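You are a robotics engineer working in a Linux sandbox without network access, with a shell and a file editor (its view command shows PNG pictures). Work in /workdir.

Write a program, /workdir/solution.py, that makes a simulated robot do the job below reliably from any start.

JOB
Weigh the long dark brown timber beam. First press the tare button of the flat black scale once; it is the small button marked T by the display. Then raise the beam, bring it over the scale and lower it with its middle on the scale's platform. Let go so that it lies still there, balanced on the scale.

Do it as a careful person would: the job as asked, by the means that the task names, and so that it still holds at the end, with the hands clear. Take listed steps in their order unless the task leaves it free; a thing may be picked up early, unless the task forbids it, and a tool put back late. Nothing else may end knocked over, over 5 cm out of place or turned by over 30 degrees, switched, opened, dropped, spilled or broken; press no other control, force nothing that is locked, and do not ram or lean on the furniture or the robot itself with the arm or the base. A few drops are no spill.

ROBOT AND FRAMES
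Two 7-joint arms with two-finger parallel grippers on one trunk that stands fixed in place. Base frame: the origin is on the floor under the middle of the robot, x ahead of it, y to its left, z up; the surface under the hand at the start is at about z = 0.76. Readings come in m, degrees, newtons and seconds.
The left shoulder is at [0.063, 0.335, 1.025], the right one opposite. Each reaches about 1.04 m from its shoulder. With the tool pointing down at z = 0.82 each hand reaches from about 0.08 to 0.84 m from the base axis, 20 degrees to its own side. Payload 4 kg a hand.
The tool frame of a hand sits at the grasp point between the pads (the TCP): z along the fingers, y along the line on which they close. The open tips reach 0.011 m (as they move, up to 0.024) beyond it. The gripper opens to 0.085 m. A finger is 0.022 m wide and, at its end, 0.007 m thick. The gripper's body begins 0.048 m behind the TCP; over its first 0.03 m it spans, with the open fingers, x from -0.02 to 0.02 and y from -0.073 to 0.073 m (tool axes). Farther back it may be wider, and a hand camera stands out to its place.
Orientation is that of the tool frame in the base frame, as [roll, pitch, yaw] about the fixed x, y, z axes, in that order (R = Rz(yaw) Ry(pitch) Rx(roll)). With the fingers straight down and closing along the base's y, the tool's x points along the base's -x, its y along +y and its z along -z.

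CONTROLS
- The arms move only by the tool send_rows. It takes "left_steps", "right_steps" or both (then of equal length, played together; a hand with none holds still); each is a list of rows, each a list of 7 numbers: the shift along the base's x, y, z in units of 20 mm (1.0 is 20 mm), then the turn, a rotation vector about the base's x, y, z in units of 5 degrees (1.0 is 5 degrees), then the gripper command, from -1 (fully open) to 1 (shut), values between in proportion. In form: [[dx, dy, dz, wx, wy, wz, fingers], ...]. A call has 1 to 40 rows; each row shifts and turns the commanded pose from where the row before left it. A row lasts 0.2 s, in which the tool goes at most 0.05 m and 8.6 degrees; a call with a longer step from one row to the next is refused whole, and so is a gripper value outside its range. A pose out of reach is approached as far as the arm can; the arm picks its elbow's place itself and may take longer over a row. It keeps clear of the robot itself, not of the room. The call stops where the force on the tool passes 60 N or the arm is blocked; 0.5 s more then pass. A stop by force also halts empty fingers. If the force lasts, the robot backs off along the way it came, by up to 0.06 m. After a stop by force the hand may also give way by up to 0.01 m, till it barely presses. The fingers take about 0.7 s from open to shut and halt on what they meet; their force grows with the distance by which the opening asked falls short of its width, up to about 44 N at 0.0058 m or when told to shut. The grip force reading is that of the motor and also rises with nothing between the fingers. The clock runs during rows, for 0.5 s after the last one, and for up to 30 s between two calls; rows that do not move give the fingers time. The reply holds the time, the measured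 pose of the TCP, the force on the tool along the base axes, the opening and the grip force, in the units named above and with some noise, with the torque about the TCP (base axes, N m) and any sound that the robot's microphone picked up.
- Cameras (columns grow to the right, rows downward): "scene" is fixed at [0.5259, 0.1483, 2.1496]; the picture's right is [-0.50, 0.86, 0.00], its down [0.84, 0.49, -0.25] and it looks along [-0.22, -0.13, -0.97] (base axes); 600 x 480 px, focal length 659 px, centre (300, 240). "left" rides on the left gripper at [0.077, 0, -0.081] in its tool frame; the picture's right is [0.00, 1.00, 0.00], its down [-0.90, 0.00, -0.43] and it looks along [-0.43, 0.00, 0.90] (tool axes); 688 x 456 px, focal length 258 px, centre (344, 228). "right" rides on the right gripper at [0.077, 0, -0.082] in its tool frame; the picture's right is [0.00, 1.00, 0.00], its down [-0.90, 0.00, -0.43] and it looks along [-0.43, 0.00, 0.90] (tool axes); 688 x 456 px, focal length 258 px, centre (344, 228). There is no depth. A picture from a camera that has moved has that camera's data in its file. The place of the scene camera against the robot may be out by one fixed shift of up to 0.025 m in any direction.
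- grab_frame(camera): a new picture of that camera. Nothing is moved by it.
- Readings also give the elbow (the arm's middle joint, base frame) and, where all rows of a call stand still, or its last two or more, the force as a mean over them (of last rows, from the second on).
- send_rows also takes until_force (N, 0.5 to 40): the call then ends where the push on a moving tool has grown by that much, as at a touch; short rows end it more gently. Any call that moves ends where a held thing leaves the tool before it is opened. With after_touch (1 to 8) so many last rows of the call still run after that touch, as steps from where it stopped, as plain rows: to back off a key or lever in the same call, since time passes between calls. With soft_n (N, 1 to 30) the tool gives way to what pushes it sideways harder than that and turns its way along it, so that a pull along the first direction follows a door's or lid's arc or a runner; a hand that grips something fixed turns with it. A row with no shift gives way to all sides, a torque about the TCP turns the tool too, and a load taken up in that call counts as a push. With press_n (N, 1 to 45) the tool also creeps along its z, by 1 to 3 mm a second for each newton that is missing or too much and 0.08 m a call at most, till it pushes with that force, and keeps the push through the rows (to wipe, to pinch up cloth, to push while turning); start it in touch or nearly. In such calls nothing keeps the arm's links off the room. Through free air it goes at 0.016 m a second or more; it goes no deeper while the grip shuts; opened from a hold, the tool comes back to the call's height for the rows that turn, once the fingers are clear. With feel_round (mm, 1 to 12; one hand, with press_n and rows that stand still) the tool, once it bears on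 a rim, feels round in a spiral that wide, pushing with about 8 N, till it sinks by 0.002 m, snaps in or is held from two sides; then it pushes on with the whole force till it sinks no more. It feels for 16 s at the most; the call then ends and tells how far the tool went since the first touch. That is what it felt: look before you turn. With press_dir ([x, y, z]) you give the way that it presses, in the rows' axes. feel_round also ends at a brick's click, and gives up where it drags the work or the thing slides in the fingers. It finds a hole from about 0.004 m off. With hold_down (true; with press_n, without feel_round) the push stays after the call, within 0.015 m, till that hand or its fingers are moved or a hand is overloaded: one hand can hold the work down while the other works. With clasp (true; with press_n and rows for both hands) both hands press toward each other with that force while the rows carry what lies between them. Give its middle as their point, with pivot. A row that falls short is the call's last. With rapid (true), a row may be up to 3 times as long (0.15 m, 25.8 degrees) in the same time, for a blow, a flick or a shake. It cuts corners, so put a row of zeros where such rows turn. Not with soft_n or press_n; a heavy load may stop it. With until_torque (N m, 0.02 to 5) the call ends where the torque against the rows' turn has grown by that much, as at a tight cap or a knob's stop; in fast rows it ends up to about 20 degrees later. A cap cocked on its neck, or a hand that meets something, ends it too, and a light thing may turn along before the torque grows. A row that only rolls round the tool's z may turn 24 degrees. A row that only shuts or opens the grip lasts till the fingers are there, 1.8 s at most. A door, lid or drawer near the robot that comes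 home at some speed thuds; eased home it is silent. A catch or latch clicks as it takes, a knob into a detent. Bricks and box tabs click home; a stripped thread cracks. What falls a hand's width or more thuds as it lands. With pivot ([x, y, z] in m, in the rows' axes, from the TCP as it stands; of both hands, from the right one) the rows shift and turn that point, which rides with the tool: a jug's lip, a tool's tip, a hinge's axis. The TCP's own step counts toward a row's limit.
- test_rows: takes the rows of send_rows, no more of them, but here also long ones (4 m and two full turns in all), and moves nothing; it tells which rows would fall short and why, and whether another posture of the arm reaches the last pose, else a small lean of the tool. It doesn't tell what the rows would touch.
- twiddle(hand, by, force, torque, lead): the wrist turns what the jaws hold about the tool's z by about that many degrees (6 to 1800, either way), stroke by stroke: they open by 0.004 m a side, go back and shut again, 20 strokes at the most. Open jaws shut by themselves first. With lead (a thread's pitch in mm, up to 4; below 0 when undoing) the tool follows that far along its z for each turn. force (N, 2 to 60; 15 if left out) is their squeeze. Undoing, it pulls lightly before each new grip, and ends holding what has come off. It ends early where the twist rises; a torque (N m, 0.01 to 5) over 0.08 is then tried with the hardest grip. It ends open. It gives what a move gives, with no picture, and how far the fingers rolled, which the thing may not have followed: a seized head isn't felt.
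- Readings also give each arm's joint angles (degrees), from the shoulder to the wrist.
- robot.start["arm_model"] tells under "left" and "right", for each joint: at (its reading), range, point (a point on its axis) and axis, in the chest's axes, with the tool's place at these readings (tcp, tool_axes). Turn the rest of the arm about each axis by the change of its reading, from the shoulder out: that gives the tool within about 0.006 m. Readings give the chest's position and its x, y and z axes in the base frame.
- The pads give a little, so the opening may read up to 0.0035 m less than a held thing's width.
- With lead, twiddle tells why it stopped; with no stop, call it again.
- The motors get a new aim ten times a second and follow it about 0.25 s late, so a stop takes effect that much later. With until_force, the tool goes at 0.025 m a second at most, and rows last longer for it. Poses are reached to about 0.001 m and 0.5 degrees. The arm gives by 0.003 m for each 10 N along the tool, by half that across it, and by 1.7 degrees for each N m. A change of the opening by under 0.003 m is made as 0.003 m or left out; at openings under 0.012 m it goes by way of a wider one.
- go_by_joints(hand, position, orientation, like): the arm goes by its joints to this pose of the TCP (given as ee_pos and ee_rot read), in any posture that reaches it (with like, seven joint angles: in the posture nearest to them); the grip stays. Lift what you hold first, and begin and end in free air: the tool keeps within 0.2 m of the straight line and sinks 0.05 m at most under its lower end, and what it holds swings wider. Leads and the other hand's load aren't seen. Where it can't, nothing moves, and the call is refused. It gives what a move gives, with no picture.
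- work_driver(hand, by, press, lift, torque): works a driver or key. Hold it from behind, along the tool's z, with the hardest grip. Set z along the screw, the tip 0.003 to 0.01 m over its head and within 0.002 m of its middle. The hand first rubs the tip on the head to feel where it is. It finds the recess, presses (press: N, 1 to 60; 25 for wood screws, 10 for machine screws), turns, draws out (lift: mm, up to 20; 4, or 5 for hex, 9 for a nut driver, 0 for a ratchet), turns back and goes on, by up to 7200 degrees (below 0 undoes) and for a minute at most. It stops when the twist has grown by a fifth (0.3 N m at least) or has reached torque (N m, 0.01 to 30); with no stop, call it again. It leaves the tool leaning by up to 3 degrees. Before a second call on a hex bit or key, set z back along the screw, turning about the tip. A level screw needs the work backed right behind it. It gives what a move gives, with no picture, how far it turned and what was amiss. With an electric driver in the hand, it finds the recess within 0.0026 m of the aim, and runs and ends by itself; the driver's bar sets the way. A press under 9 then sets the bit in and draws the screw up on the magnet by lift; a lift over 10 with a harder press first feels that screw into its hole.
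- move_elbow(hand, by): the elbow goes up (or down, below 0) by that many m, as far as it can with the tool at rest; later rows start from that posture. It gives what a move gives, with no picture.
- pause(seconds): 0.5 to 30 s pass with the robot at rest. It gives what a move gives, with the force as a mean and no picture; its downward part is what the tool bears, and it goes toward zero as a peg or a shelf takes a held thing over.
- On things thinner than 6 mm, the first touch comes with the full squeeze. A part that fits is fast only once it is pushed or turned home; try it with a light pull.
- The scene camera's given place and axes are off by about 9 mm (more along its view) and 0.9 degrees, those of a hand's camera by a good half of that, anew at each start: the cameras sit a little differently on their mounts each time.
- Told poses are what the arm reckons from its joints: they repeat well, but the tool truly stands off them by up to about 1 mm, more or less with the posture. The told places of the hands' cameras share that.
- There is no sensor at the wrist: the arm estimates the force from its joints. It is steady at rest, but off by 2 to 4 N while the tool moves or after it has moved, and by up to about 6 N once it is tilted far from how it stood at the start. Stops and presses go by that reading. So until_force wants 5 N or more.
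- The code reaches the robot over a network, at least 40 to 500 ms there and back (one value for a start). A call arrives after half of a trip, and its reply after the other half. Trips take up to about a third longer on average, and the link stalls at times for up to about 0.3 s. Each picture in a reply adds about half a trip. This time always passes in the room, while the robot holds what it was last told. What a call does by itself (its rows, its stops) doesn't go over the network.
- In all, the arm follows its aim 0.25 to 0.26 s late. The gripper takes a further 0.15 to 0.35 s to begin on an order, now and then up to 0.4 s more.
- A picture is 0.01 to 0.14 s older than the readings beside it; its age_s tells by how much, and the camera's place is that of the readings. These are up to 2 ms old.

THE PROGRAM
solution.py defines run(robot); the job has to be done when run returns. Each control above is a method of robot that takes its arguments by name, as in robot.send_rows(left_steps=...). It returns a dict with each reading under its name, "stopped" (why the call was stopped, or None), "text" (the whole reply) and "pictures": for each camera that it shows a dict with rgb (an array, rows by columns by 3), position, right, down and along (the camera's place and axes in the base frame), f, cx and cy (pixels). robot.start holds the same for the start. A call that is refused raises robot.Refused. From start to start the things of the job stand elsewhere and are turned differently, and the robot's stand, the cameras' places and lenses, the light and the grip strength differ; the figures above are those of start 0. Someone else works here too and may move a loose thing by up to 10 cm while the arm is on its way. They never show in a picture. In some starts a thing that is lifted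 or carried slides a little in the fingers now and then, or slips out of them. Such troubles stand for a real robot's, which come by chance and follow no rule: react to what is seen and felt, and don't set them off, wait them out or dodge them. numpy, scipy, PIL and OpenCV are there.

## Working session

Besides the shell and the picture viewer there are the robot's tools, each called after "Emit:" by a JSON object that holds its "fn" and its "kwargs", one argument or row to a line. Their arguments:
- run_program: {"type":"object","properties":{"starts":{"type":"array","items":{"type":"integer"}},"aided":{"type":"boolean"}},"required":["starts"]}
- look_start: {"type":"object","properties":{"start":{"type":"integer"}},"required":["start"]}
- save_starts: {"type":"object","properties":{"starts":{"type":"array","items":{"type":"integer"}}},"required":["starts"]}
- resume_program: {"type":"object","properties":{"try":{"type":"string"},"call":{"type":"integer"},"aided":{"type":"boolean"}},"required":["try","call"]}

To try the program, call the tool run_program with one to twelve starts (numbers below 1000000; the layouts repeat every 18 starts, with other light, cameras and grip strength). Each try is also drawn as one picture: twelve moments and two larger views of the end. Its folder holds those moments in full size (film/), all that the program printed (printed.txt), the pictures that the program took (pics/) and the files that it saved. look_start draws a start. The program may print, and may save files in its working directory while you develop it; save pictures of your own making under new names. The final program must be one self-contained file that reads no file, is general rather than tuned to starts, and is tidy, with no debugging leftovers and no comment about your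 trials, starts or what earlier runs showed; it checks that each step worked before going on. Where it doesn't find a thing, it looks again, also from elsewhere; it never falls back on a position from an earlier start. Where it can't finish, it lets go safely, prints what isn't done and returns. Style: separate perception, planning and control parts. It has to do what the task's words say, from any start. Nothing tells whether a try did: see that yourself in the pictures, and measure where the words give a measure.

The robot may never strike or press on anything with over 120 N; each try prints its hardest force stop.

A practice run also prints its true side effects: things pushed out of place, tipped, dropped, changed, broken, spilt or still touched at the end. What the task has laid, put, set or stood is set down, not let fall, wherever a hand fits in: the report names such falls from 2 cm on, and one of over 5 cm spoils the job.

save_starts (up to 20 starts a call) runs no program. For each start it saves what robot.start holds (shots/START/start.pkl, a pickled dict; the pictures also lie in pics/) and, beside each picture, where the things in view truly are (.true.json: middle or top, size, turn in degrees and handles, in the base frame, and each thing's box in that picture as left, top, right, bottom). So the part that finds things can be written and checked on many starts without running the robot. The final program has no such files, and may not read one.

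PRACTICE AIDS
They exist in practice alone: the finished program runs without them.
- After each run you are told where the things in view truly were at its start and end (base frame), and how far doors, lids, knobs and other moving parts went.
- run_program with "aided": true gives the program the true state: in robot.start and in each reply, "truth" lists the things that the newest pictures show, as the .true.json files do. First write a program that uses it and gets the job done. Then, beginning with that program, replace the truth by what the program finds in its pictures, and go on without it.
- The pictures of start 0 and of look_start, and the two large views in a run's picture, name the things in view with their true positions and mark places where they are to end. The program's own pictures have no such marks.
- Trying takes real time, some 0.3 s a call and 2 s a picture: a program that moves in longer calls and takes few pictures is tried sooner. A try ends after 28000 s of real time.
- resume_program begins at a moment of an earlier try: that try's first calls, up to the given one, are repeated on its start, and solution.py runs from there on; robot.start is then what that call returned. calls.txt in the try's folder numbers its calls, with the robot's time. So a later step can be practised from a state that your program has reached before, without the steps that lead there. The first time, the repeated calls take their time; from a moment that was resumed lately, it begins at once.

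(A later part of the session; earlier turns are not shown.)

View /workdir/dev/g.png

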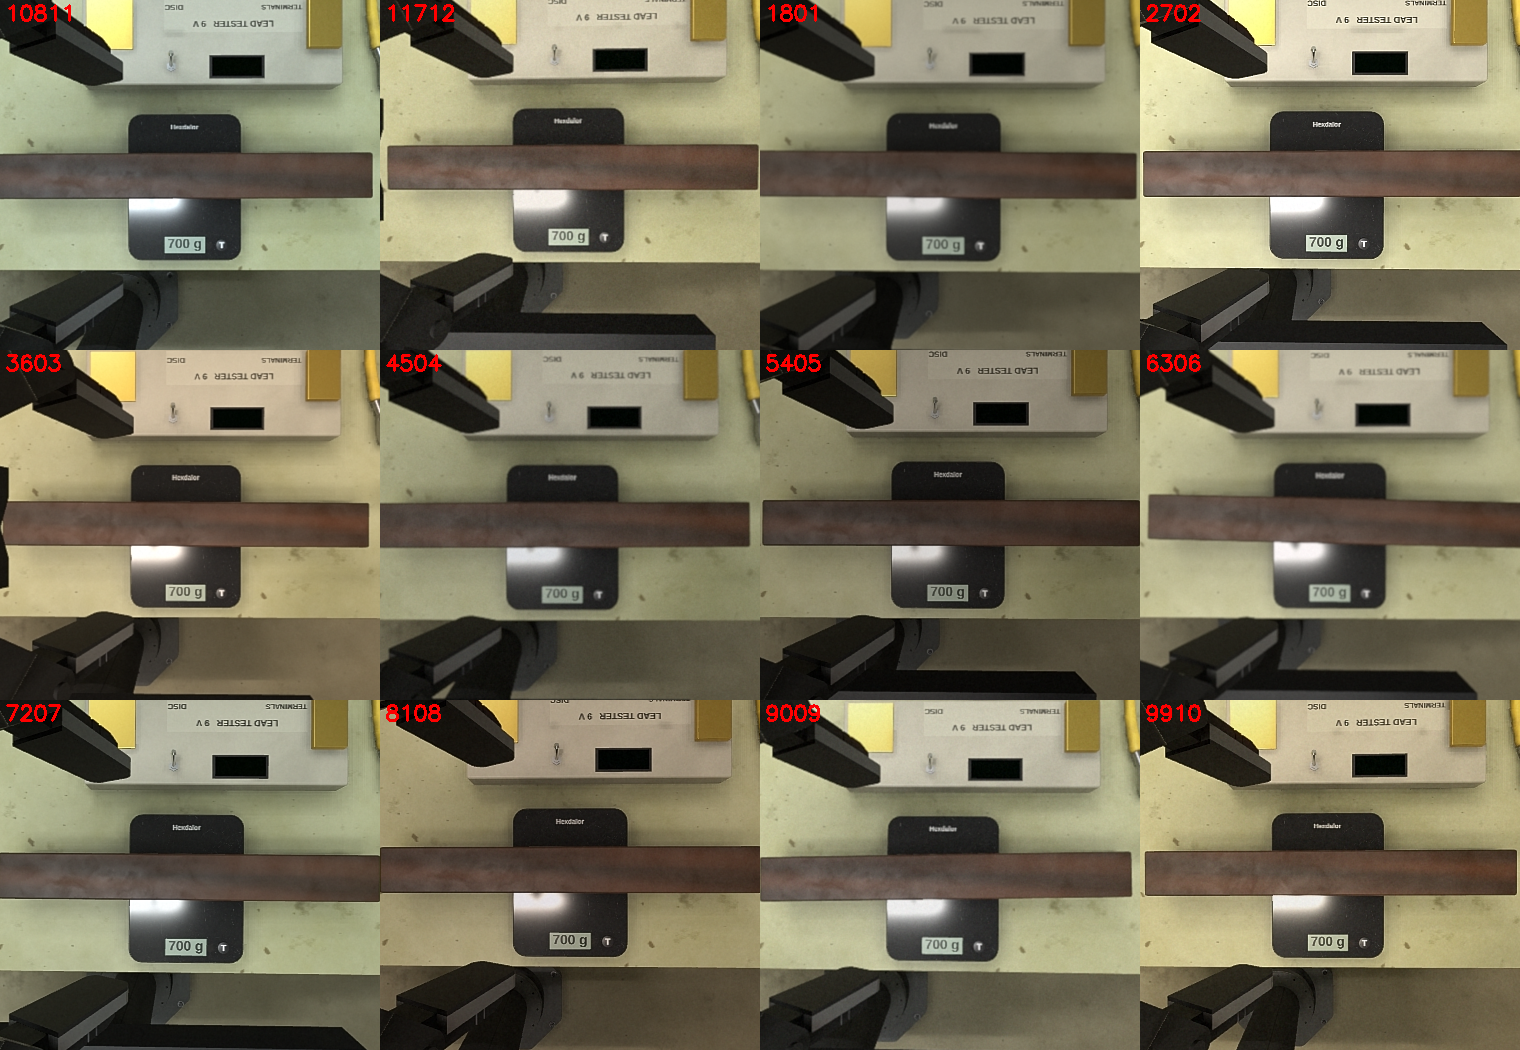

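View /workdir/runs/010_start5405/film.png

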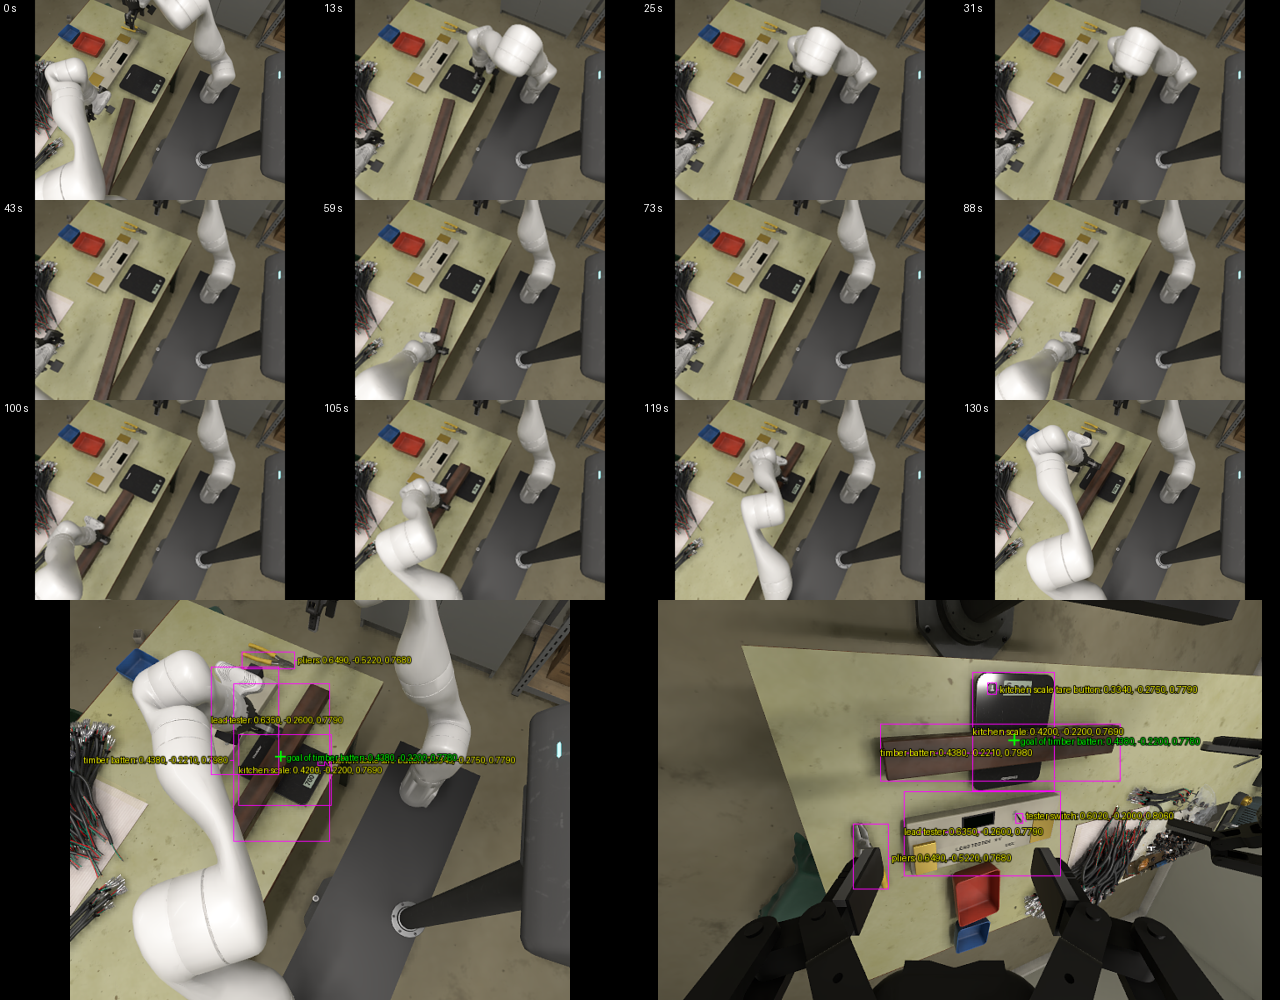

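```bash
cd /workdir && md5sum solution.py && wc -l solution.py && grep -n -i -E "truth|open\(|pickle|imwrite|\.save|trace|debug|start [0-9]" solution.py; ls runs | tail -15; cat solution.py | sed -n 1,420p
```

```text
fb420dddd847d3c1a5d0b9c707eee07b  solution.py
1005 solution.py
009_start15
009_start16
009_start17
010_start10811
010_start11712
010_start1801
010_start2702
010_start3603
010_start4504
010_start5405
010_start6306
010_start7207
010_start8108
010_start9009
010_start9910
"""Weigh the timber beam: tare the scale, then lay the beam across its platform.

The right hand presses the tare button and afterwards watches; the left hand carries the beam.
The file has four parts: perception, planning, control, and the job that joins them.
Lengths are in metres, angles in degrees and forces in newtons, in the base frame unless noted.
"""
from contextlib import suppress
from dataclasses import dataclass

import cv2
import numpy as np
from scipy.ndimage import map_coordinates
from scipy.spatial.transform import Rotation

CARRIER, PRESSER = HANDS = ("left", "right")

BENCH_Z = 0.76
UP = np.array([0.0, 0.0, 1.0])

BEAM_SIZE = np.array([0.507, 0.062, 0.040])

# The scale's own frame sits in its middle, with x pointing away from the display.
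SCALE_SIZE = np.array([0.220, 0.170, 0.018])
SCALE_CORNER_RADIUS = 0.02
PLATFORM_ON_SCALE = np.array([0.018, 0.0, 0.009])
BUTTON_ON_SCALE = np.array([-0.086, -0.055, 0.012])
BUTTON_RADIUS = 0.0095

FULL_OPENING = 0.085
OPEN_TIP_REACH = 0.011
SHUT_TIP_REACH = 0.024
PAD_SIZE = np.array([0.022, 0.0075, 0.0375])
TCP_TO_WRIST = 0.31


def turn(axis, degrees):
    return Rotation.from_euler(axis, degrees, degrees=True).as_matrix()


def wrap(degrees, period=360.0):
    return (degrees + period / 2) % period - period / 2


@dataclass(frozen=True)
class Pose:
    """Place and orientation of a tool or a thing."""
    position: np.ndarray
    rotation: np.ndarray

    @classmethod
    def lying(cls, x, y, z, yaw=0.0, pitch=0.0):
        return cls(np.array([x, y, z], float), turn("z", yaw) @ turn("y", pitch))

    @property
    def yaw(self):
        return np.degrees(np.arctan2(self.rotation[1, 0], self.rotation[0, 0]))

    @property
    def pitch(self):
        return -np.degrees(np.arcsin(np.clip(self.rotation[2, 0], -1, 1)))

    def to_base(self, points):
        return np.asarray(points) @ self.rotation.T + self.position

    def to_local(self, points):
        return (np.asarray(points) - self.position) @ self.rotation

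    def compose(self, local):
        return Pose(self.to_base(local.position), self.rotation @ local.rotation)

    def inverse(self):
        return Pose(self.to_local(np.zeros(3)), self.rotation.T)

    def shifted(self, shift):
        return Pose(self.position + shift, self.rotation)

    def at_height(self, z):
        return self.shifted((z - self.position[2]) * UP)

    def turned(self, degrees):
        return Pose(self.position, turn("z", degrees) @ self.rotation)

    def facing(self, yaw):
        """The same lying thing, with its x axis towards whichever of its ends is nearer to this yaw."""
        if abs(wrap(self.yaw - yaw)) <= 90:
            return self
        return Pose(self.position, self.rotation @ turn("z", 180))


def level_distance(a, b):
    return float(np.linalg.norm((np.asarray(a) - b)[:2]))


# ----------------------------------------------------------------------------------------------
# Perception
# ----------------------------------------------------------------------------------------------

SEARCH_AREA = ((0.22, 0.85), (-0.75, 0.85))
SEARCH_CELL = 0.005
EDGE_ROUNDING = 0.0014


def box_corners(xs, ys, zs):
    return np.array([[x, y, z] for x in xs for y in ys for z in zs])


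def rounded_rectangle(length, width, radius, facets):
    """Counter-clockwise outline, centred on the origin."""
    points = []
    for quarter, signs in enumerate([(1, 1), (-1, 1), (-1, -1), (1, -1)]):
        centre = np.multiply(signs, (length / 2 - radius, width / 2 - radius))
        for angle in np.radians(90 * quarter + np.linspace(0, 90, facets + 1)):
            points.append(centre + radius * np.array([np.cos(angle), np.sin(angle)]))
    return np.array(points)


@dataclass(frozen=True)
class Edges:
    """Points on the edges of a convex solid, with the edge's direction and its two faces' normals."""
    points: np.ndarray
    tangents: np.ndarray
    faces_a: np.ndarray
    faces_b: np.ndarray

    @classmethod
    def of_prism(cls, outline, height, spacing):
        ring = np.c_[outline, np.zeros(len(outline))]
        sides = np.roll(ring, -1, axis=0) - ring
        normals = np.cross(sides, UP) / np.linalg.norm(sides, axis=1, keepdims=True)
        rows = []
        for i, corner in enumerate(ring):
            for start, span, other in ((corner + UP * height / 2, sides[i], UP),
                                       (corner - UP * height / 2, sides[i], -UP),
                                       (corner - UP * height / 2, UP * height, normals[i - 1])):
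                length = np.linalg.norm(span)
                count = max(1, round(length / spacing))
                rows += [(start + span * (k + 0.5) / count, span / length, normals[i], other)
                         for k in range(count)]
        return cls(*np.transpose(rows, (1, 0, 2)))

    def _arrays(self):
        return self.points, self.tangents, self.faces_a, self.faces_b

    def placed(self, pose):
        return Edges(pose.to_base(self.points), *(a @ pose.rotation.T for a in self._arrays()[1:]))

    def subset(self, keep):
        return Edges(*(a[keep] for a in self._arrays()))

    def joined(self, other):
        return Edges(*(np.vstack(pair) for pair in zip(self._arrays(), other._arrays())))


def open_pad_edges():
    """The inner sides and tips of both open finger pads, in the tool frame."""
    width, thickness, length = PAD_SIZE
    pad = Edges.of_prism(rounded_rectangle(width, length, 0.005, 3), thickness, 0.001)
    both = []
    for side in (1, -1):
        middle = np.array([0.0, side * (FULL_OPENING + thickness) / 2, OPEN_TIP_REACH - length / 2])
        edges = pad.placed(Pose(middle, turn("x", 90)))
        inner = side * edges.points[:, 1] < FULL_OPENING / 2 + thickness - 0.001
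        both.append(edges.subset(inner & (edges.points[:, 2] > -0.018)))
    return both[0].joined(both[1])


BEAM_CORE, SCALE_CORE = BEAM_SIZE - EDGE_ROUNDING, SCALE_SIZE - EDGE_ROUNDING
BEAM_OUTLINE = BEAM_CORE[:2] / 2 * np.array([(1, 1), (-1, 1), (-1, -1), (1, -1)])
BEAM_EDGES = Edges.of_prism(BEAM_OUTLINE, BEAM_CORE[2], 0.004)
FINE_BEAM_EDGES = Edges.of_prism(BEAM_OUTLINE, BEAM_CORE[2], 0.0015)
SCALE_EDGES = Edges.of_prism(rounded_rectangle(*SCALE_CORE[:2], SCALE_CORNER_RADIUS, 4), SCALE_CORE[2], 0.004)
PAD_EDGES = open_pad_edges()


def finger_hulls(tool, opening):
    """Corner sets that enclose the fingers and the palm of a hand."""
    tip = np.interp(opening, [0.0, 0.06, FULL_OPENING], [SHUT_TIP_REACH, 0.019, OPEN_TIP_REACH]) + 0.002
    inner = opening / 2 - 0.002
    hulls = [box_corners((-0.04, 0.022), (-0.05, 0.05), (-0.08, -0.046))]
    for side in (1, -1):
        pad = box_corners((-0.013, 0.013), (side * inner, side * (inner + 0.018)), (tip, tip - 0.04))
        links = box_corners((-0.021, 0.021), (side * (inner - 0.004), side * (inner + 0.034)), (tip - 0.04,))
        root = box_corners((-0.021, 0.021), (side * 0.005, side * 0.076), (-0.075,))
        hulls += [pad, np.vstack([links, root])]
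    return [tool.to_base(hull) for hull in hulls]


def wrist_hulls(tool):
    """Corner sets that enclose the camera and the wrist of a hand."""
    return [tool.to_base(box_corners((0.0, 0.105), (-0.022, 0.022), (-0.125, -0.065))),
            tool.to_base(box_corners((-0.05, 0.075), (-0.05, 0.05), (-TCP_TO_WRIST - 0.05, -0.08)))]


def beam_hull(beam, margin=0.006):
    half = BEAM_SIZE / 2 + margin
    return beam.to_base(box_corners(*zip(-half, half)))


class View:
    """A picture with its camera, what is hidden in it, and how much each pixel looks like the bench."""

    def __init__(self, picture, camera, hulls=(), bench_colour=None):
        self.camera = camera
        self.focal = picture["f"]
        self.centre = np.array([picture["cx"], picture["cy"]]) - 0.5
        self.rgb = cv2.GaussianBlur(np.asarray(picture["rgb"], np.float32), (0, 0), 0.8)
        self.clear = np.ones(self.rgb.shape[:2], np.uint8)
        for hull in hulls:
            self.hide(hull)
        self.bench_colour = self._commonest_colour() if bench_colour is None else bench_colour
        balanced = self.rgb / self.bench_colour
        red, green = balanced[..., 0], balanced[..., 1]
        self.light = balanced.mean(axis=2)
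        self.bench = self.light - 2.5 * np.ptp(balanced, axis=2)
        self.redness = (red - green) / (red + green + 0.1)
        self.not_timber = self.bench - 3 * np.clip(self.redness, 0, 0.15)

    def _commonest_colour(self):
        """The bench covers most of the strip in front of the robot."""
        x, y = np.meshgrid(np.arange(0.35, 0.62, 0.005), np.arange(-0.45, 0.55, 0.005))
        pixels = self.project(np.stack([x, y, np.full_like(x, BENCH_Z)], axis=-1).reshape(-1, 3))
        columns, rows = np.round(pixels[self.sees(pixels)]).astype(int).T
        colours = self.rgb[rows, columns]
        brightness = colours.sum(axis=1)
        return np.median(colours[brightness >= np.percentile(brightness, 40)], axis=0)

    def project(self, points):
        """Pixels of the points; those behind the lens land far outside the picture."""
        local = self.camera.to_local(points)
        return self.centre + self.focal * local[..., :2] / np.maximum(local[..., 2:], 0.005)

    def hide(self, hull):
        ahead = hull[self.camera.to_local(hull)[:, 2] > 0.005]
        if len(ahead) >= 3:
            cv2.fillConvexPoly(self.clear, cv2.convexHull(np.round(self.project(ahead)).astype(np.int32)), 0)

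    def sees(self, pixels):
        return self.sample(self.clear, pixels, order=0) > 0

    @staticmethod
    def sample(layer, pixels, order=1):
        return map_coordinates(layer, [pixels[..., 1], pixels[..., 0]], order=order, cval=0)

    def flatten(self, layer, pose, xs, ys):
        """The layer as seen on a grid in the pose's xy plane, and which cells of it are in sight."""
        x, y = np.meshgrid(xs, ys, indexing="ij")
        pixels = self.project(pose.to_base(np.stack([x, y, np.zeros_like(x)], axis=-1)))
        return self.sample(layer, pixels), self.sees(pixels)


@dataclass(frozen=True)
class Fit:
    """A pose fitted to a picture, with the share of the visible outline that agrees with it."""
    pose: Pose
    support: float
    count: int
    spread: np.ndarray

    def doubt(self, axis):
        """Standard deviation of the place along one of the thing's own axes."""
        direction = self.pose.rotation[:, axis]
        return float(np.sqrt(direction @ self.spread @ direction))


def visible_outline(view, edges, pose):
    """The edge points that bound the solid in the picture, their pixels and outward directions."""
    placed = edges.placed(pose)
    to_camera = view.camera.position - placed.points
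    bounding = (placed.faces_a * to_camera).sum(axis=1) * (placed.faces_b * to_camera).sum(axis=1) < 0
    pixels = view.project(placed.points)
    along = view.project(placed.points + 1e-4 * placed.tangents) - pixels
    along /= np.linalg.norm(along, axis=1, keepdims=True) + 1e-12
    outward = along[:, ::-1] * (1, -1)
    bulge = view.project(placed.points + 1e-4 * (placed.faces_a + placed.faces_b)) - pixels
    outward *= np.sign((outward * bulge).sum(axis=1, keepdims=True))
    keep = bounding & view.sees(pixels - 3 * outward) & view.sees(pixels + 3 * outward)
    return edges.points[keep], pixels[keep], outward[keep]


def steps_to_background(view, layer, pixels, outward, reach):
    """How far along each outward direction the dark thing gives way to a bright ground; NaN if nowhere."""
    offsets = np.arange(-reach - 3, reach + 4)
    line = pixels[:, None] + offsets[None, :, None] * outward[:, None]
    across = (outward[:, ::-1] * (1, -1))[:, None]
    profile = np.mean([view.sample(layer, line + k * across) for k in (-1, 0, 1)], axis=0)
    seen = view.sees(line)
    slope = profile[:, 2:] - profile[:, :-2]
    inside, outside = profile[:, :-6], profile[:, 6:]
    plausible = seen[:, :-6] & seen[:, 6:] & (outside - inside > 0.22) & (inside < 0.7 * outside)
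    score = slope[:, 2:-2] * plausible * (1 - 0.5 * (offsets[3:-3] / reach) ** 2)
    index, best = np.arange(len(pixels)), score.argmax(axis=1)
    before, peak, after = (slope[index, best + k] for k in (1, 2, 3))
    fraction = np.clip(0.5 * (before - after) / np.minimum(before - 2 * peak + after, -1e-6), -1, 1)
    return np.where(score[index, best] > 0.06, best - reach + fraction, np.nan)


def fit_outline(view, layer, edges, guess, freedom, reaches=(16, 12, 8, 5, 4, 3)):
    """Move a solid till its outline lies on the picture's edges.

    freedom tells how far x, y, z, yaw and pitch may plausibly lie from the guess.
    """
    start = np.r_[guess.position, guess.yaw, guess.pitch]
    freedom = np.asarray(freedom, float)
    change = np.zeros(5)

    def pose_at(amounts):
        return Pose.lying(*(start + amounts * freedom))

    for reach in reaches:
        points, pixels, outward = visible_outline(view, edges, pose_at(change))
        if len(points) < 12:
            return None
        steps = steps_to_background(view, layer, pixels, outward, reach)
        found = np.isfinite(steps)
        if found.sum() < 12:
            return None
        slopes = np.stack([((view.project(pose_at(change + 1e-3 * unit).to_base(points)) - pixels)
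                            * outward).sum(axis=1) / 1e-3 for unit in np.eye(5)], axis=1)[found]
        update = np.zeros(5)
        for tolerance in np.geomspace(reach, max(1.0, reach / 4), 6):
            misses = steps[found] - slopes @ update
            weights = 0.1 / (1 + (misses / tolerance) ** 2) ** 2
            information = slopes.T @ (slopes * weights[:, None]) + np.eye(5)
            update = np.linalg.solve(information, slopes.T @ (weights * steps[found]) - change)
        change += update
    agreeing = int((np.abs(steps[found] - slopes @ update) < 1.5).sum())
    spread = np.linalg.inv(information)[:3, :3] * np.outer(freedom[:3], freedom[:3])
    return Fit(pose_at(change), agreeing / len(points), agreeing, spread)


def camera_pose(picture):
    return Pose(np.array(picture["position"], float),
                np.column_stack([picture["right"], picture["down"], picture["along"]]))


def mount_error(picture, mount, bench_colour):
    """How far a hand's camera sits from its told mount (tool axes), judged by the open pads; or None."""
    view = View(picture, mount, bench_colour=bench_colour)
    guesses = [Pose.lying(*shift) for shift in box_corners(*[(-0.007, 0.007)] * 3)]
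    fits = [fit_outline(view, view.light, PAD_EDGES, guess, (0.02, 0.02, 0.02, 1.0, 1.0)) for guess in guesses]
    best = max((fit for fit in fits if fit), key=lambda fit: fit.support, default=None)
    return -best.pose.position if best and best.support > 0.6 else None


def rectangle_candidates(view, likeness, size, z, count=3):
    """Poses at height z where a thing's top is filled with likeness and has bare bench around it."""
    xs, ys = (np.arange(*span, SEARCH_CELL) for span in SEARCH_AREA)
    plane = Pose.lying(0, 0, z + size[2] / 2)
    alike, seen = view.flatten(likeness.astype(np.float32), plane, xs, ys)
    bare = view.flatten((view.bench > 0.5).astype(np.float32), plane, xs, ys)[0]
    evidence = (alike - bare) * seen
    span = np.arange(-size[0] / 2 - 0.04, size[0] / 2 + 0.04 + SEARCH_CELL, SEARCH_CELL)
    x, y = np.meshgrid(span - span.mean(), span - span.mean(), indexing="ij")
    found = []
    for yaw in range(0, 180, 3):
        cos, sin = np.cos(np.radians(yaw)), np.sin(np.radians(yaw))
        beyond = np.maximum(abs(x * cos + y * sin) - size[0] / 2, abs(y * cos - x * sin) - size[1] / 2)
        body, rim = beyond < 0, (beyond > 0) & (beyond < 0.03)
        kernel = (body / body.sum() - 0.6 * rim / rim.sum()).astype(np.float32)
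        score = cv2.filter2D(evidence, -1, kernel, borderType=cv2.BORDER_CONSTANT)
        i, j = np.unravel_index(score.argmax(), score.shape)
        found.append((score[i, j], Pose.lying(xs[i], ys[j], z, yaw)))
    kept = []
    for score, pose in sorted(found, key=lambda item: -item[0]):
        if score > 0.4 and all(level_distance(pose.position, other.position) > 0.03
                               or abs(wrap(pose.yaw - other.yaw, 180)) > 10 for other in kept):
            kept.append(pose)
    return kept[:count]


def stretches_of_top(view, layer, pose, size, count):
    """Values of a layer on each visible one of so many stretches along the top of a thing."""
    top = pose.compose(Pose.lying(0, 0, size[2] / 2))
    values, seen = view.flatten(layer, top, np.linspace(-0.47, 0.47, 8 * count) * size[0],
                                np.linspace(-0.42, 0.42, 14) * size[1])
    return [part[shown] for part, shown in zip(np.split(values, count), np.split(seen, count))
            if shown.mean() > 0.3]


def best_fit(fits):
    return max((fit for fit in fits if fit), key=lambda fit: fit.count * fit.support, default=None)


def fit_beam(view, guess, edges):
    """A beam's outline near a guess that is brown all along, or None."""
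    fit = fit_outline(view, view.not_timber, edges, guess, (0.02, 0.02, 0.01, 5.0, 2.0))
    if fit is None or fit.support < 0.5 or fit.count < 25 or fit.doubt(1) > 0.004:
        return None
    stretches = stretches_of_top(view, view.redness, fit.pose, BEAM_SIZE, 8)
    return fit if stretches and all(np.percentile(part, 75) > 0.03 for part in stretches) else None


def track_beam(view, guess):
    """The beam near a guess, or None."""
    fit = fit_beam(view, guess, BEAM_EDGES)
    return fit if fit and fit.doubt(0) < 0.008 else None


def track_beam_close(view, guess):
    """The beam right under the hand, or None. Its ends don't show, so its place along them stays as guessed."""
    return fit_beam(view, guess, FINE_BEAM_EDGES)


def track_scale(view, guess):
    """The scale near a guess, or None."""
    fit = fit_outline(view, view.bench, SCALE_EDGES, guess, (0.02, 0.02, 0.003, 5.0, 0.1))
    if fit is None or fit.support < 0.5 or fit.count < 40 or max(fit.doubt(0), fit.doubt(1)) > 0.005:
        return None
    stretches = stretches_of_top(view, view.bench, fit.pose, SCALE_SIZE, 3)
    return fit if stretches and all(np.median(part) < 0.5 for part in stretches) else None


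def find_beam(view, z=BENCH_Z + BEAM_SIZE[2] / 2):
    """The beam anywhere in the picture, with its middle at about height z; or None."""
    brown = np.clip((view.redness - 0.015) / 0.05, 0, 1) * (view.redness < 0.3) * (view.light < 0.85)
    return best_fit(track_beam(view, guess) for guess in rectangle_candidates(view, brown, BEAM_SIZE, z))


def slide_along(view, beam):
    """The beam moved along its length to where the view shows its ends; unmoved if it shows none sharply."""
```

Emit:
{"fn": "run_program", "kwargs": {
  "starts": [12613,13514,14415,15316,16217,18000]
}}

```text
start 12613: the program ran to its end; ended at 87 s after 61 calls; force stops 0; side effects: none; picture: runs/011_start12613/film.png
truly, at the start (base frame, m): kitchen scale tare button middle [0.384, -0.275, 0.779], slid to -0.0 (shut 0.0, open 0.002); timber batten middle [0.56, 0.3, 0.78], turned -84.0 degrees; kitchen scale pan top [0.488, -0.22, 0.778], turned -90.0 degrees; kitchen scale middle [0.47, -0.22, 0.769], turned -90.0 degrees; tester switch middle [0.652, -0.2, 0.806], turned to -24.0 degrees (shut -24.0, open 24.0); green wire middle [0.727, 0.202, 0.77], turned to -0.0 degrees (shut -75.0, open 75.0); red wire middle [0.73, 0.202, 0.763], turned to 0.0 degrees (shut -75.0, open 75.0); red wire middle [0.803, 0.219, 0.802], turned to -0.0 degrees (shut -75.0, open 75.0); green wire middle [0.802, 0.224, 0.802], turned to 0.0 degrees (shut -75.0, open 75.0); lead tester middle [0.685, -0.26, 0.779], turned 90.0 degrees; black wire middle [0.804, 0.228, 0.802], turned to 0.0 degrees (shut -75.0, open 75.0); black wire middle [0.836, 0.229, 0.815], turned to 0.0 degrees (shut -75.0, open 75.0); red wire middle [0.837, 0.237, 0.812], turned to 0.0 degrees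 (shut -75.0, open 75.0); pliable wiring lead middle [0.873, 0.121, 0.798], turned 168.0 degrees; stiff wiring lead middle [0.862, 0.179, 0.805], turned 89.0 degrees; soldered lead middle [0.707, 0.409, 0.772], turned 90.0 degrees
truly, at the end (base frame, m): kitchen scale tare button middle [0.384, -0.275, 0.779], slid to -0.0 (shut 0.0, open 0.002); timber batten middle [0.487, -0.221, 0.798], turned -90.0 degrees; kitchen scale pan top [0.488, -0.22, 0.778], turned -90.0 degrees; kitchen scale middle [0.47, -0.22, 0.769], turned -90.0 degrees; tester switch middle [0.652, -0.2, 0.806], turned to -24.0 degrees (shut -24.0, open 24.0); lead tester middle [0.685, -0.26, 0.779], turned 90.0 degrees; pliers middle [0.699, -0.522, 0.768], turned -178.0 degrees
truly, parts that move: kitchen scale tare button slides from 0 (shut) to 2 (open) mm: -0 at the start, -0 to 2 on the way, -0 at the end; tester switch turns from -24 (shut) to 24 (open) degrees: -24 at the start, -24 to -24 on the way, -24 at the end; green wire turns from -75 (shut) to 75 (open) degrees: -0 at the start, -0 to -0 on the way, -0 at the end; red wire turns from -75 (shut) to 75 (open) degrees: 0 at the start, 0 to 0 on the way, 0 at the end; red wire turns from -75 (shut) to 75 (open) degrees: -0 at the start, -0 to -0 on the way, -0 at the end; green wire turns from -75 (shut) to 75 (open) degrees: 0 at the start, 0 to 0 on the way, 0 at the end; black wire turns from -75 (shut) to 75 (open) degrees: 0 at the start, 0 to 0 on the way, 0 at the end; black wire turns from -75 (shut) to 75 (open) degrees: 0 at the start, 0 to 0 on the way, 0 at the end
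Done: the scale is tared and the beam lies on its platform.

start 13514: the program ran to its end; ended at 90 s after 60 calls; force stops 0; side effects: none; picture: runs/011_start13514/film.png
truly, at the start (base frame, m): kitchen scale tare button middle [0.384, -0.325, 0.779], slid to -0.0 (shut 0.0, open 0.002); timber batten middle [0.43, 0.372, 0.78], turned -106.0 degrees; kitchen scale pan top [0.488, -0.27, 0.778], turned -90.0 degrees; kitchen scale middle [0.47, -0.27, 0.769], turned -90.0 degrees; tester switch middle [0.652, -0.25, 0.806], turned to -24.0 degrees (shut -24.0, open 24.0); lead tester middle [0.685, -0.31, 0.779], turned 90.0 degrees; green wire middle [0.727, 0.152, 0.77], turned to -0.0 degrees (shut -75.0, open 75.0); black wire middle [0.728, 0.153, 0.764], turned to -0.0 degrees (shut -75.0, open 75.0); red wire middle [0.73, 0.152, 0.763], turned to 0.0 degrees (shut -75.0, open 75.0); green wire middle [0.752, 0.141, 0.771], turned to 0.0 degrees (shut -75.0, open 75.0); black wire middle [0.753, 0.141, 0.767], turned to 0.0 degrees (shut -75.0, open 75.0); red wire middle [0.754, 0.141, 0.765], turned to -4.0 degrees (shut -75.0, open 75.0); red wire middle [0.803, 0.169, 0.802], turned to -0.0 degrees (shut -75.0, open 75.0); green wire middle [0.802, 0.174, 0.802], turned to 0.0 degrees (shut -75.0, open 75.0); black wire middle [0.804, 0.178, 0.802], turned to 0.0 degrees (shut -75.0, open 75.0); red wire middle [0.83, 0.173, 0.805], turned to -0.0 degrees (shut -75.0, open 75.0)
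truly, at the end (base frame, m): kitchen scale tare button middle [0.384, -0.325, 0.779], slid to -0.0 (shut 0.0, open 0.002); timber batten middle [0.488, -0.274, 0.798], turned -88.0 degrees; kitchen scale pan top [0.488, -0.27, 0.778], turned -90.0 degrees; kitchen scale middle [0.47, -0.27, 0.769], turned -90.0 degrees; tester switch middle [0.652, -0.25, 0.806], turned to -24.0 degrees (shut -24.0, open 24.0); lead tester middle [0.685, -0.31, 0.779], turned 90.0 degrees; pliers middle [0.699, -0.572, 0.768], turned -178.0 degrees
truly, parts that move: kitchen scale tare button slides from 0 (shut) to 2 (open) mm: -0 at the start, -0 to 2 on the way, -0 at the end; tester switch turns from -24 (shut) to 24 (open) degrees: -24 at the start, -24 to -24 on the way, -24 at the end; green wire turns from -75 (shut) to 75 (open) degrees: -0 at the start, -0 to -0 on the way, -0 at the end; black wire turns from -75 (shut) to 75 (open) degrees: -0 at the start, -0 to -0 on the way, -0 at the end; red wire turns from -75 (shut) to 75 (open) degrees: 0 at the start, 0 to 0 on the way, 0 at the end; green wire turns from -75 (shut) to 75 (open) degrees: 0 at the start, 0 to 0 on the way, 0 at the end; black wire turns from -75 (shut) to 75 (open) degrees: 0 at the start, 0 to 0 on the way, 0 at the end; red wire turns from -75 (shut) to 75 (open) degrees: -4 at the start, -4 to -4 on the way, -4 at the end
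Done: the scale is tared and the beam lies on its platform.

start 14415: the program ran to its end; ended at 178 s after 131 calls; force stops 0; side effects: none; picture: runs/011_start14415/film.png
truly, at the start (base frame, m): kitchen scale tare button middle [0.434, -0.275, 0.779], slid to -0.0 (shut 0.0, open 0.002); timber batten middle [0.525, 0.324, 0.78], turned 84.0 degrees; kitchen scale pan top [0.538, -0.22, 0.778], turned -90.0 degrees; kitchen scale middle [0.52, -0.22, 0.769], turned -90.0 degrees; green wire middle [0.777, 0.202, 0.77], turned to -0.0 degrees (shut -75.0, open 75.0); black wire middle [0.778, 0.203, 0.764], turned to -0.0 degrees (shut -75.0, open 75.0); tester switch middle [0.702, -0.2, 0.806], turned to -24.0 degrees (shut -24.0, open 24.0); lead tester middle [0.735, -0.26, 0.779], turned 90.0 degrees; soldered lead middle [0.757, 0.409, 0.772], turned 90.0 degrees; soldered lead middle [0.779, 0.399, 0.771], turned 90.0 degrees; soldered lead middle [0.797, 0.405, 0.777], turned 91.0 degrees; soldered lead middle [0.753, 0.46, 0.771], turned 89.0 degrees; soldered lead middle [0.781, 0.45, 0.771], turned 90.0 degrees; stiff wiring lead middle [0.912, 0.179, 0.805], turned 89.0 degrees; pliable wiring lead middle [0.923, 0.121, 0.798], turned 168.0 degrees
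truly, at the end (base frame, m): kitchen scale tare button middle [0.434, -0.275, 0.779], slid to -0.0 (shut 0.0, open 0.002); timber batten middle [0.538, -0.222, 0.798], turned 91.0 degrees; kitchen scale pan top [0.538, -0.22, 0.778], turned -90.0 degrees; kitchen scale middle [0.52, -0.22, 0.769], turned -90.0 degrees; tester switch middle [0.702, -0.2, 0.806], turned to -24.0 degrees (shut -24.0, open 24.0); lead tester middle [0.735, -0.26, 0.779], turned 90.0 degrees; pliers middle [0.749, -0.522, 0.768], turned -178.0 degrees
truly, parts that move: kitchen scale tare button slides from 0 (shut) to 2 (open) mm: -0 at the start, -0 to 2 on the way, -0 at the end; green wire turns from -75 (shut) to 75 (open) degrees: -0 at the start, -0 to -0 on the way, -0 at the end; black wire turns from -75 (shut) to 75 (open) degrees: -0 at the start, -0 to -0 on the way, -0 at the end; tester switch turns from -24 (shut) to 24 (open) degrees: -24 at the start, -24 to -24 on the way, -24 at the end; green wire turns from -75 (shut) to 75 (open) degrees: -0 at the start, -0 to -0 on the way, -0 at the end; green wire turns from -75 (shut) to 75 (open) degrees: 0 at the start, 0 to 0 on the way, 0 at the end; green wire turns from -75 (shut) to 75 (open) degrees: 0 at the start, 0 to 0 on the way, 0 at the end; black wire turns from -75 (shut) to 75 (open) degrees: 0 at the start, 0 to 0 on the way, 0 at the end
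Weighing: the beam slipped out of the fingers.
Weighing: the beam slipped out of the fingers.
Weighing: the beam slipped out of the fingers.
Weighing: the beam isn't seen between the fingers.
Done: the scale is tared and the beam lies on its platform.

start 15316: the program ran to its end; ended at 82 s after 58 calls; force stops 0; side effects: none; picture: runs/011_start15316/film.png
truly, at the start (base frame, m): kitchen scale tare button middle [0.434, -0.225, 0.779], slid to -0.0 (shut 0.0, open 0.002); timber batten middle [0.519, 0.415, 0.78], turned -101.0 degrees; kitchen scale pan top [0.538, -0.17, 0.778], turned -90.0 degrees; kitchen scale middle [0.52, -0.17, 0.769], turned -90.0 degrees; tester switch middle [0.702, -0.15, 0.806], turned to -24.0 degrees (shut -24.0, open 24.0); lead tester middle [0.735, -0.21, 0.779], turned 90.0 degrees; green wire middle [0.777, 0.252, 0.77], turned to -0.0 degrees (shut -75.0, open 75.0); black wire middle [0.778, 0.253, 0.764], turned to -0.0 degrees (shut -75.0, open 75.0); red wire middle [0.78, 0.252, 0.763], turned to 0.0 degrees (shut -75.0, open 75.0); green wire middle [0.802, 0.241, 0.771], turned to 0.0 degrees (shut -75.0, open 75.0); pliers middle [0.749, -0.472, 0.768], turned -178.0 degrees; soldered lead middle [0.757, 0.459, 0.772], turned 90.0 degrees; green wire middle [0.852, 0.274, 0.802], turned to 0.0 degrees (shut -75.0, open 75.0); red wire middle [0.853, 0.269, 0.802], turned to -0.0 degrees (shut -75.0, open 75.0); black wire middle [0.854, 0.278, 0.802], turned to 0.0 degrees (shut -75.0, open 75.0); soldered lead middle [0.779, 0.449, 0.771], turned 90.0 degrees
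truly, at the end (base frame, m): kitchen scale tare button middle [0.434, -0.225, 0.779], slid to -0.0 (shut 0.0, open 0.002); timber batten middle [0.539, -0.164, 0.798], turned -90.0 degrees; kitchen scale pan top [0.538, -0.17, 0.778], turned -90.0 degrees; kitchen scale middle [0.52, -0.17, 0.769], turned -90.0 degrees; tester switch middle [0.702, -0.15, 0.806], turned to -24.0 degrees (shut -24.0, open 24.0); lead tester middle [0.735, -0.21, 0.779], turned 90.0 degrees; pliers middle [0.749, -0.472, 0.768], turned -178.0 degrees
truly, parts that move: kitchen scale tare button slides from 0 (shut) to 2 (open) mm: -0 at the start, -0 to 2 on the way, -0 at the end; tester switch turns from -24 (shut) to 24 (open) degrees: -24 at the start, -24 to -24 on the way, -24 at the end; green wire turns from -75 (shut) to 75 (open) degrees: -0 at the start, -0 to -0 on the way, -0 at the end; black wire turns from -75 (shut) to 75 (open) degrees: -0 at the start, -0 to -0 on the way, -0 at the end; red wire turns from -75 (shut) to 75 (open) degrees: 0 at the start, 0 to 0 on the way, 0 at the end; green wire turns from -75 (shut) to 75 (open) degrees: 0 at the start, 0 to 0 on the way, 0 at the end; green wire turns from -75 (shut) to 75 (open) degrees: 0 at the start, 0 to 0 on the way, 0 at the end; red wire turns from -75 (shut) to 75 (open) degrees: -0 at the start, -0 to -0 on the way, -0 at the end
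Done: the scale is tared and the beam lies on its platform.

start 16217: the program ran to its end; ended at 103 s after 78 calls; force stops 0; side effects: none; picture: runs/011_start16217/film.png
truly, at the start (base frame, m): kitchen scale tare button middle [0.334, -0.275, 0.779], slid to -0.0 (shut 0.0, open 0.002); timber batten middle [0.399, 0.183, 0.78], turned -85.0 degrees; kitchen scale pan top [0.438, -0.22, 0.778], turned -90.0 degrees; tester switch middle [0.602, -0.2, 0.806], turned to -24.0 degrees (shut -24.0, open 24.0); lead tester middle [0.635, -0.26, 0.779], turned 90.0 degrees; kitchen scale middle [0.42, -0.22, 0.769], turned -90.0 degrees; pliers middle [0.649, -0.522, 0.768], turned -178.0 degrees; green wire middle [0.677, 0.202, 0.77], turned to -0.0 degrees (shut -75.0, open 75.0); green wire middle [0.702, 0.191, 0.771], turned to 0.0 degrees (shut -75.0, open 75.0); red reject tray middle [0.82, -0.29, 0.782], turned 94.0 degrees; pliable wiring lead middle [0.823, 0.12, 0.798], turned 168.0 degrees; stiff wiring lead middle [0.812, 0.178, 0.805], turned 89.0 degrees; stiff wiring lead middle [0.855, 0.121, 0.791], turned 95.0 degrees; stiff wiring lead middle [0.839, 0.062, 0.776], turned 90.0 degrees; stiff wiring lead middle [0.865, 0.117, 0.799], turned 90.0 degrees
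truly, at the end (base frame, m): kitchen scale tare button middle [0.334, -0.275, 0.779], slid to -0.0 (shut 0.0, open 0.002); timber batten middle [0.438, -0.218, 0.798], turned -90.0 degrees; kitchen scale pan top [0.438, -0.22, 0.778], turned -90.0 degrees; kitchen scale middle [0.42, -0.22, 0.769], turned -90.0 degrees; tester switch middle [0.602, -0.2, 0.806], turned to -24.0 degrees (shut -24.0, open 24.0); lead tester middle [0.635, -0.26, 0.779], turned 90.0 degrees; pliers middle [0.649, -0.522, 0.768], turned -178.0 degrees
truly, parts that move: kitchen scale tare button slides from 0 (shut) to 2 (open) mm: -0 at the start, -0 to 2 on the way, -0 at the end; tester switch turns from -24 (shut) to 24 (open) degrees: -24 at the start, -24 to -24 on the way, -24 at the end; green wire turns from -75 (shut) to 75 (open) degrees: -0 at the start, -0 to -0 on the way, -0 at the end; green wire turns from -75 (shut) to 75 (open) degrees: 0 at the start, 0 to 0 on the way, 0 at the end; green wire turns from -75 (shut) to 75 (open) degrees: -0 at the start, -0 to -0 on the way, -0 at the end; black wire turns from -75 (shut) to 75 (open) degrees: -0 at the start, -0 to -0 on the way, -0 at the end; red wire turns from -75 (shut) to 75 (open) degrees: 0 at the start, 0 to 0 on the way, 0 at the end; black wire turns from -75 (shut) to 75 (open) degrees: -0 at the start, -0 to -0 on the way, -0 at the end
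Weighing: the beam slipped out of the fingers.
Done: the scale is tared and the beam lies on its platform.

start 18000: the program ran to its end; ended at 68 s after 58 calls; force stops 0; side effects: none; picture: runs/011_start18000/film.png
truly, at the start (base frame, m): kitchen scale tare button middle [0.334, -0.325, 0.779], slid to -0.0 (shut 0.0, open 0.002); timber batten middle [0.369, 0.209, 0.78], turned -101.0 degrees; kitchen scale pan top [0.438, -0.27, 0.778], turned -90.0 degrees; kitchen scale middle [0.42, -0.27, 0.769], turned -90.0 degrees; tester switch middle [0.602, -0.25, 0.806], turned to -24.0 degrees (shut -24.0, open 24.0); lead tester middle [0.635, -0.31, 0.779], turned 90.0 degrees; pliers middle [0.649, -0.572, 0.768], turned -178.0 degrees; green wire middle [0.677, 0.152, 0.77], turned to -0.0 degrees (shut -75.0, open 75.0); black wire middle [0.679, 0.152, 0.764], turned to -0.0 degrees (shut -75.0, open 75.0); red wire middle [0.68, 0.151, 0.763], turned to 0.0 degrees (shut -75.0, open 75.0); green wire middle [0.702, 0.141, 0.771], turned to 0.0 degrees (shut -75.0, open 75.0)
truly, at the end (base frame, m): kitchen scale tare button middle [0.334, -0.325, 0.779], slid to -0.0 (shut 0.0, open 0.002); timber batten middle [0.439, -0.272, 0.798], turned -90.0 degrees; kitchen scale pan top [0.438, -0.27, 0.778], turned -90.0 degrees; kitchen scale middle [0.42, -0.27, 0.769], turned -90.0 degrees; tester switch middle [0.602, -0.25, 0.806], turned to -24.0 degrees (shut -24.0, open 24.0); lead tester middle [0.635, -0.31, 0.779], turned 90.0 degrees; pliers middle [0.649, -0.572, 0.768], turned -178.0 degrees
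truly, parts that move: kitchen scale tare button slides from 0 (shut) to 2 (open) mm: -0 at the start, -0 to 2 on the way, -0 at the end; tester switch turns from -24 (shut) to 24 (open) degrees: -24 at the start, -24 to -24 on the way, -24 at the end; green wire turns from -75 (shut) to 75 (open) degrees: -0 at the start, -0 to -0 on the way, -0 at the end; black wire turns from -75 (shut) to 75 (open) degrees: -0 at the start, -0 to -0 on the way, -0 at the end; red wire turns from -75 (shut) to 75 (open) degrees: 0 at the start, 0 to 0 on the way, 0 at the end; green wire turns from -75 (shut) to 75 (open) degrees: 0 at the start, 0 to 0 on the way, 0 at the end; green wire turns from -75 (shut) to 75 (open) degrees: 0 at the start, 0 to 0 on the way, 0 at the end; green wire turns from -75 (shut) to 75 (open) degrees: -0 at the start, -0 to -0 on the way, -0 at the end
Done: the scale is tared and the beam lies on its platform.
```

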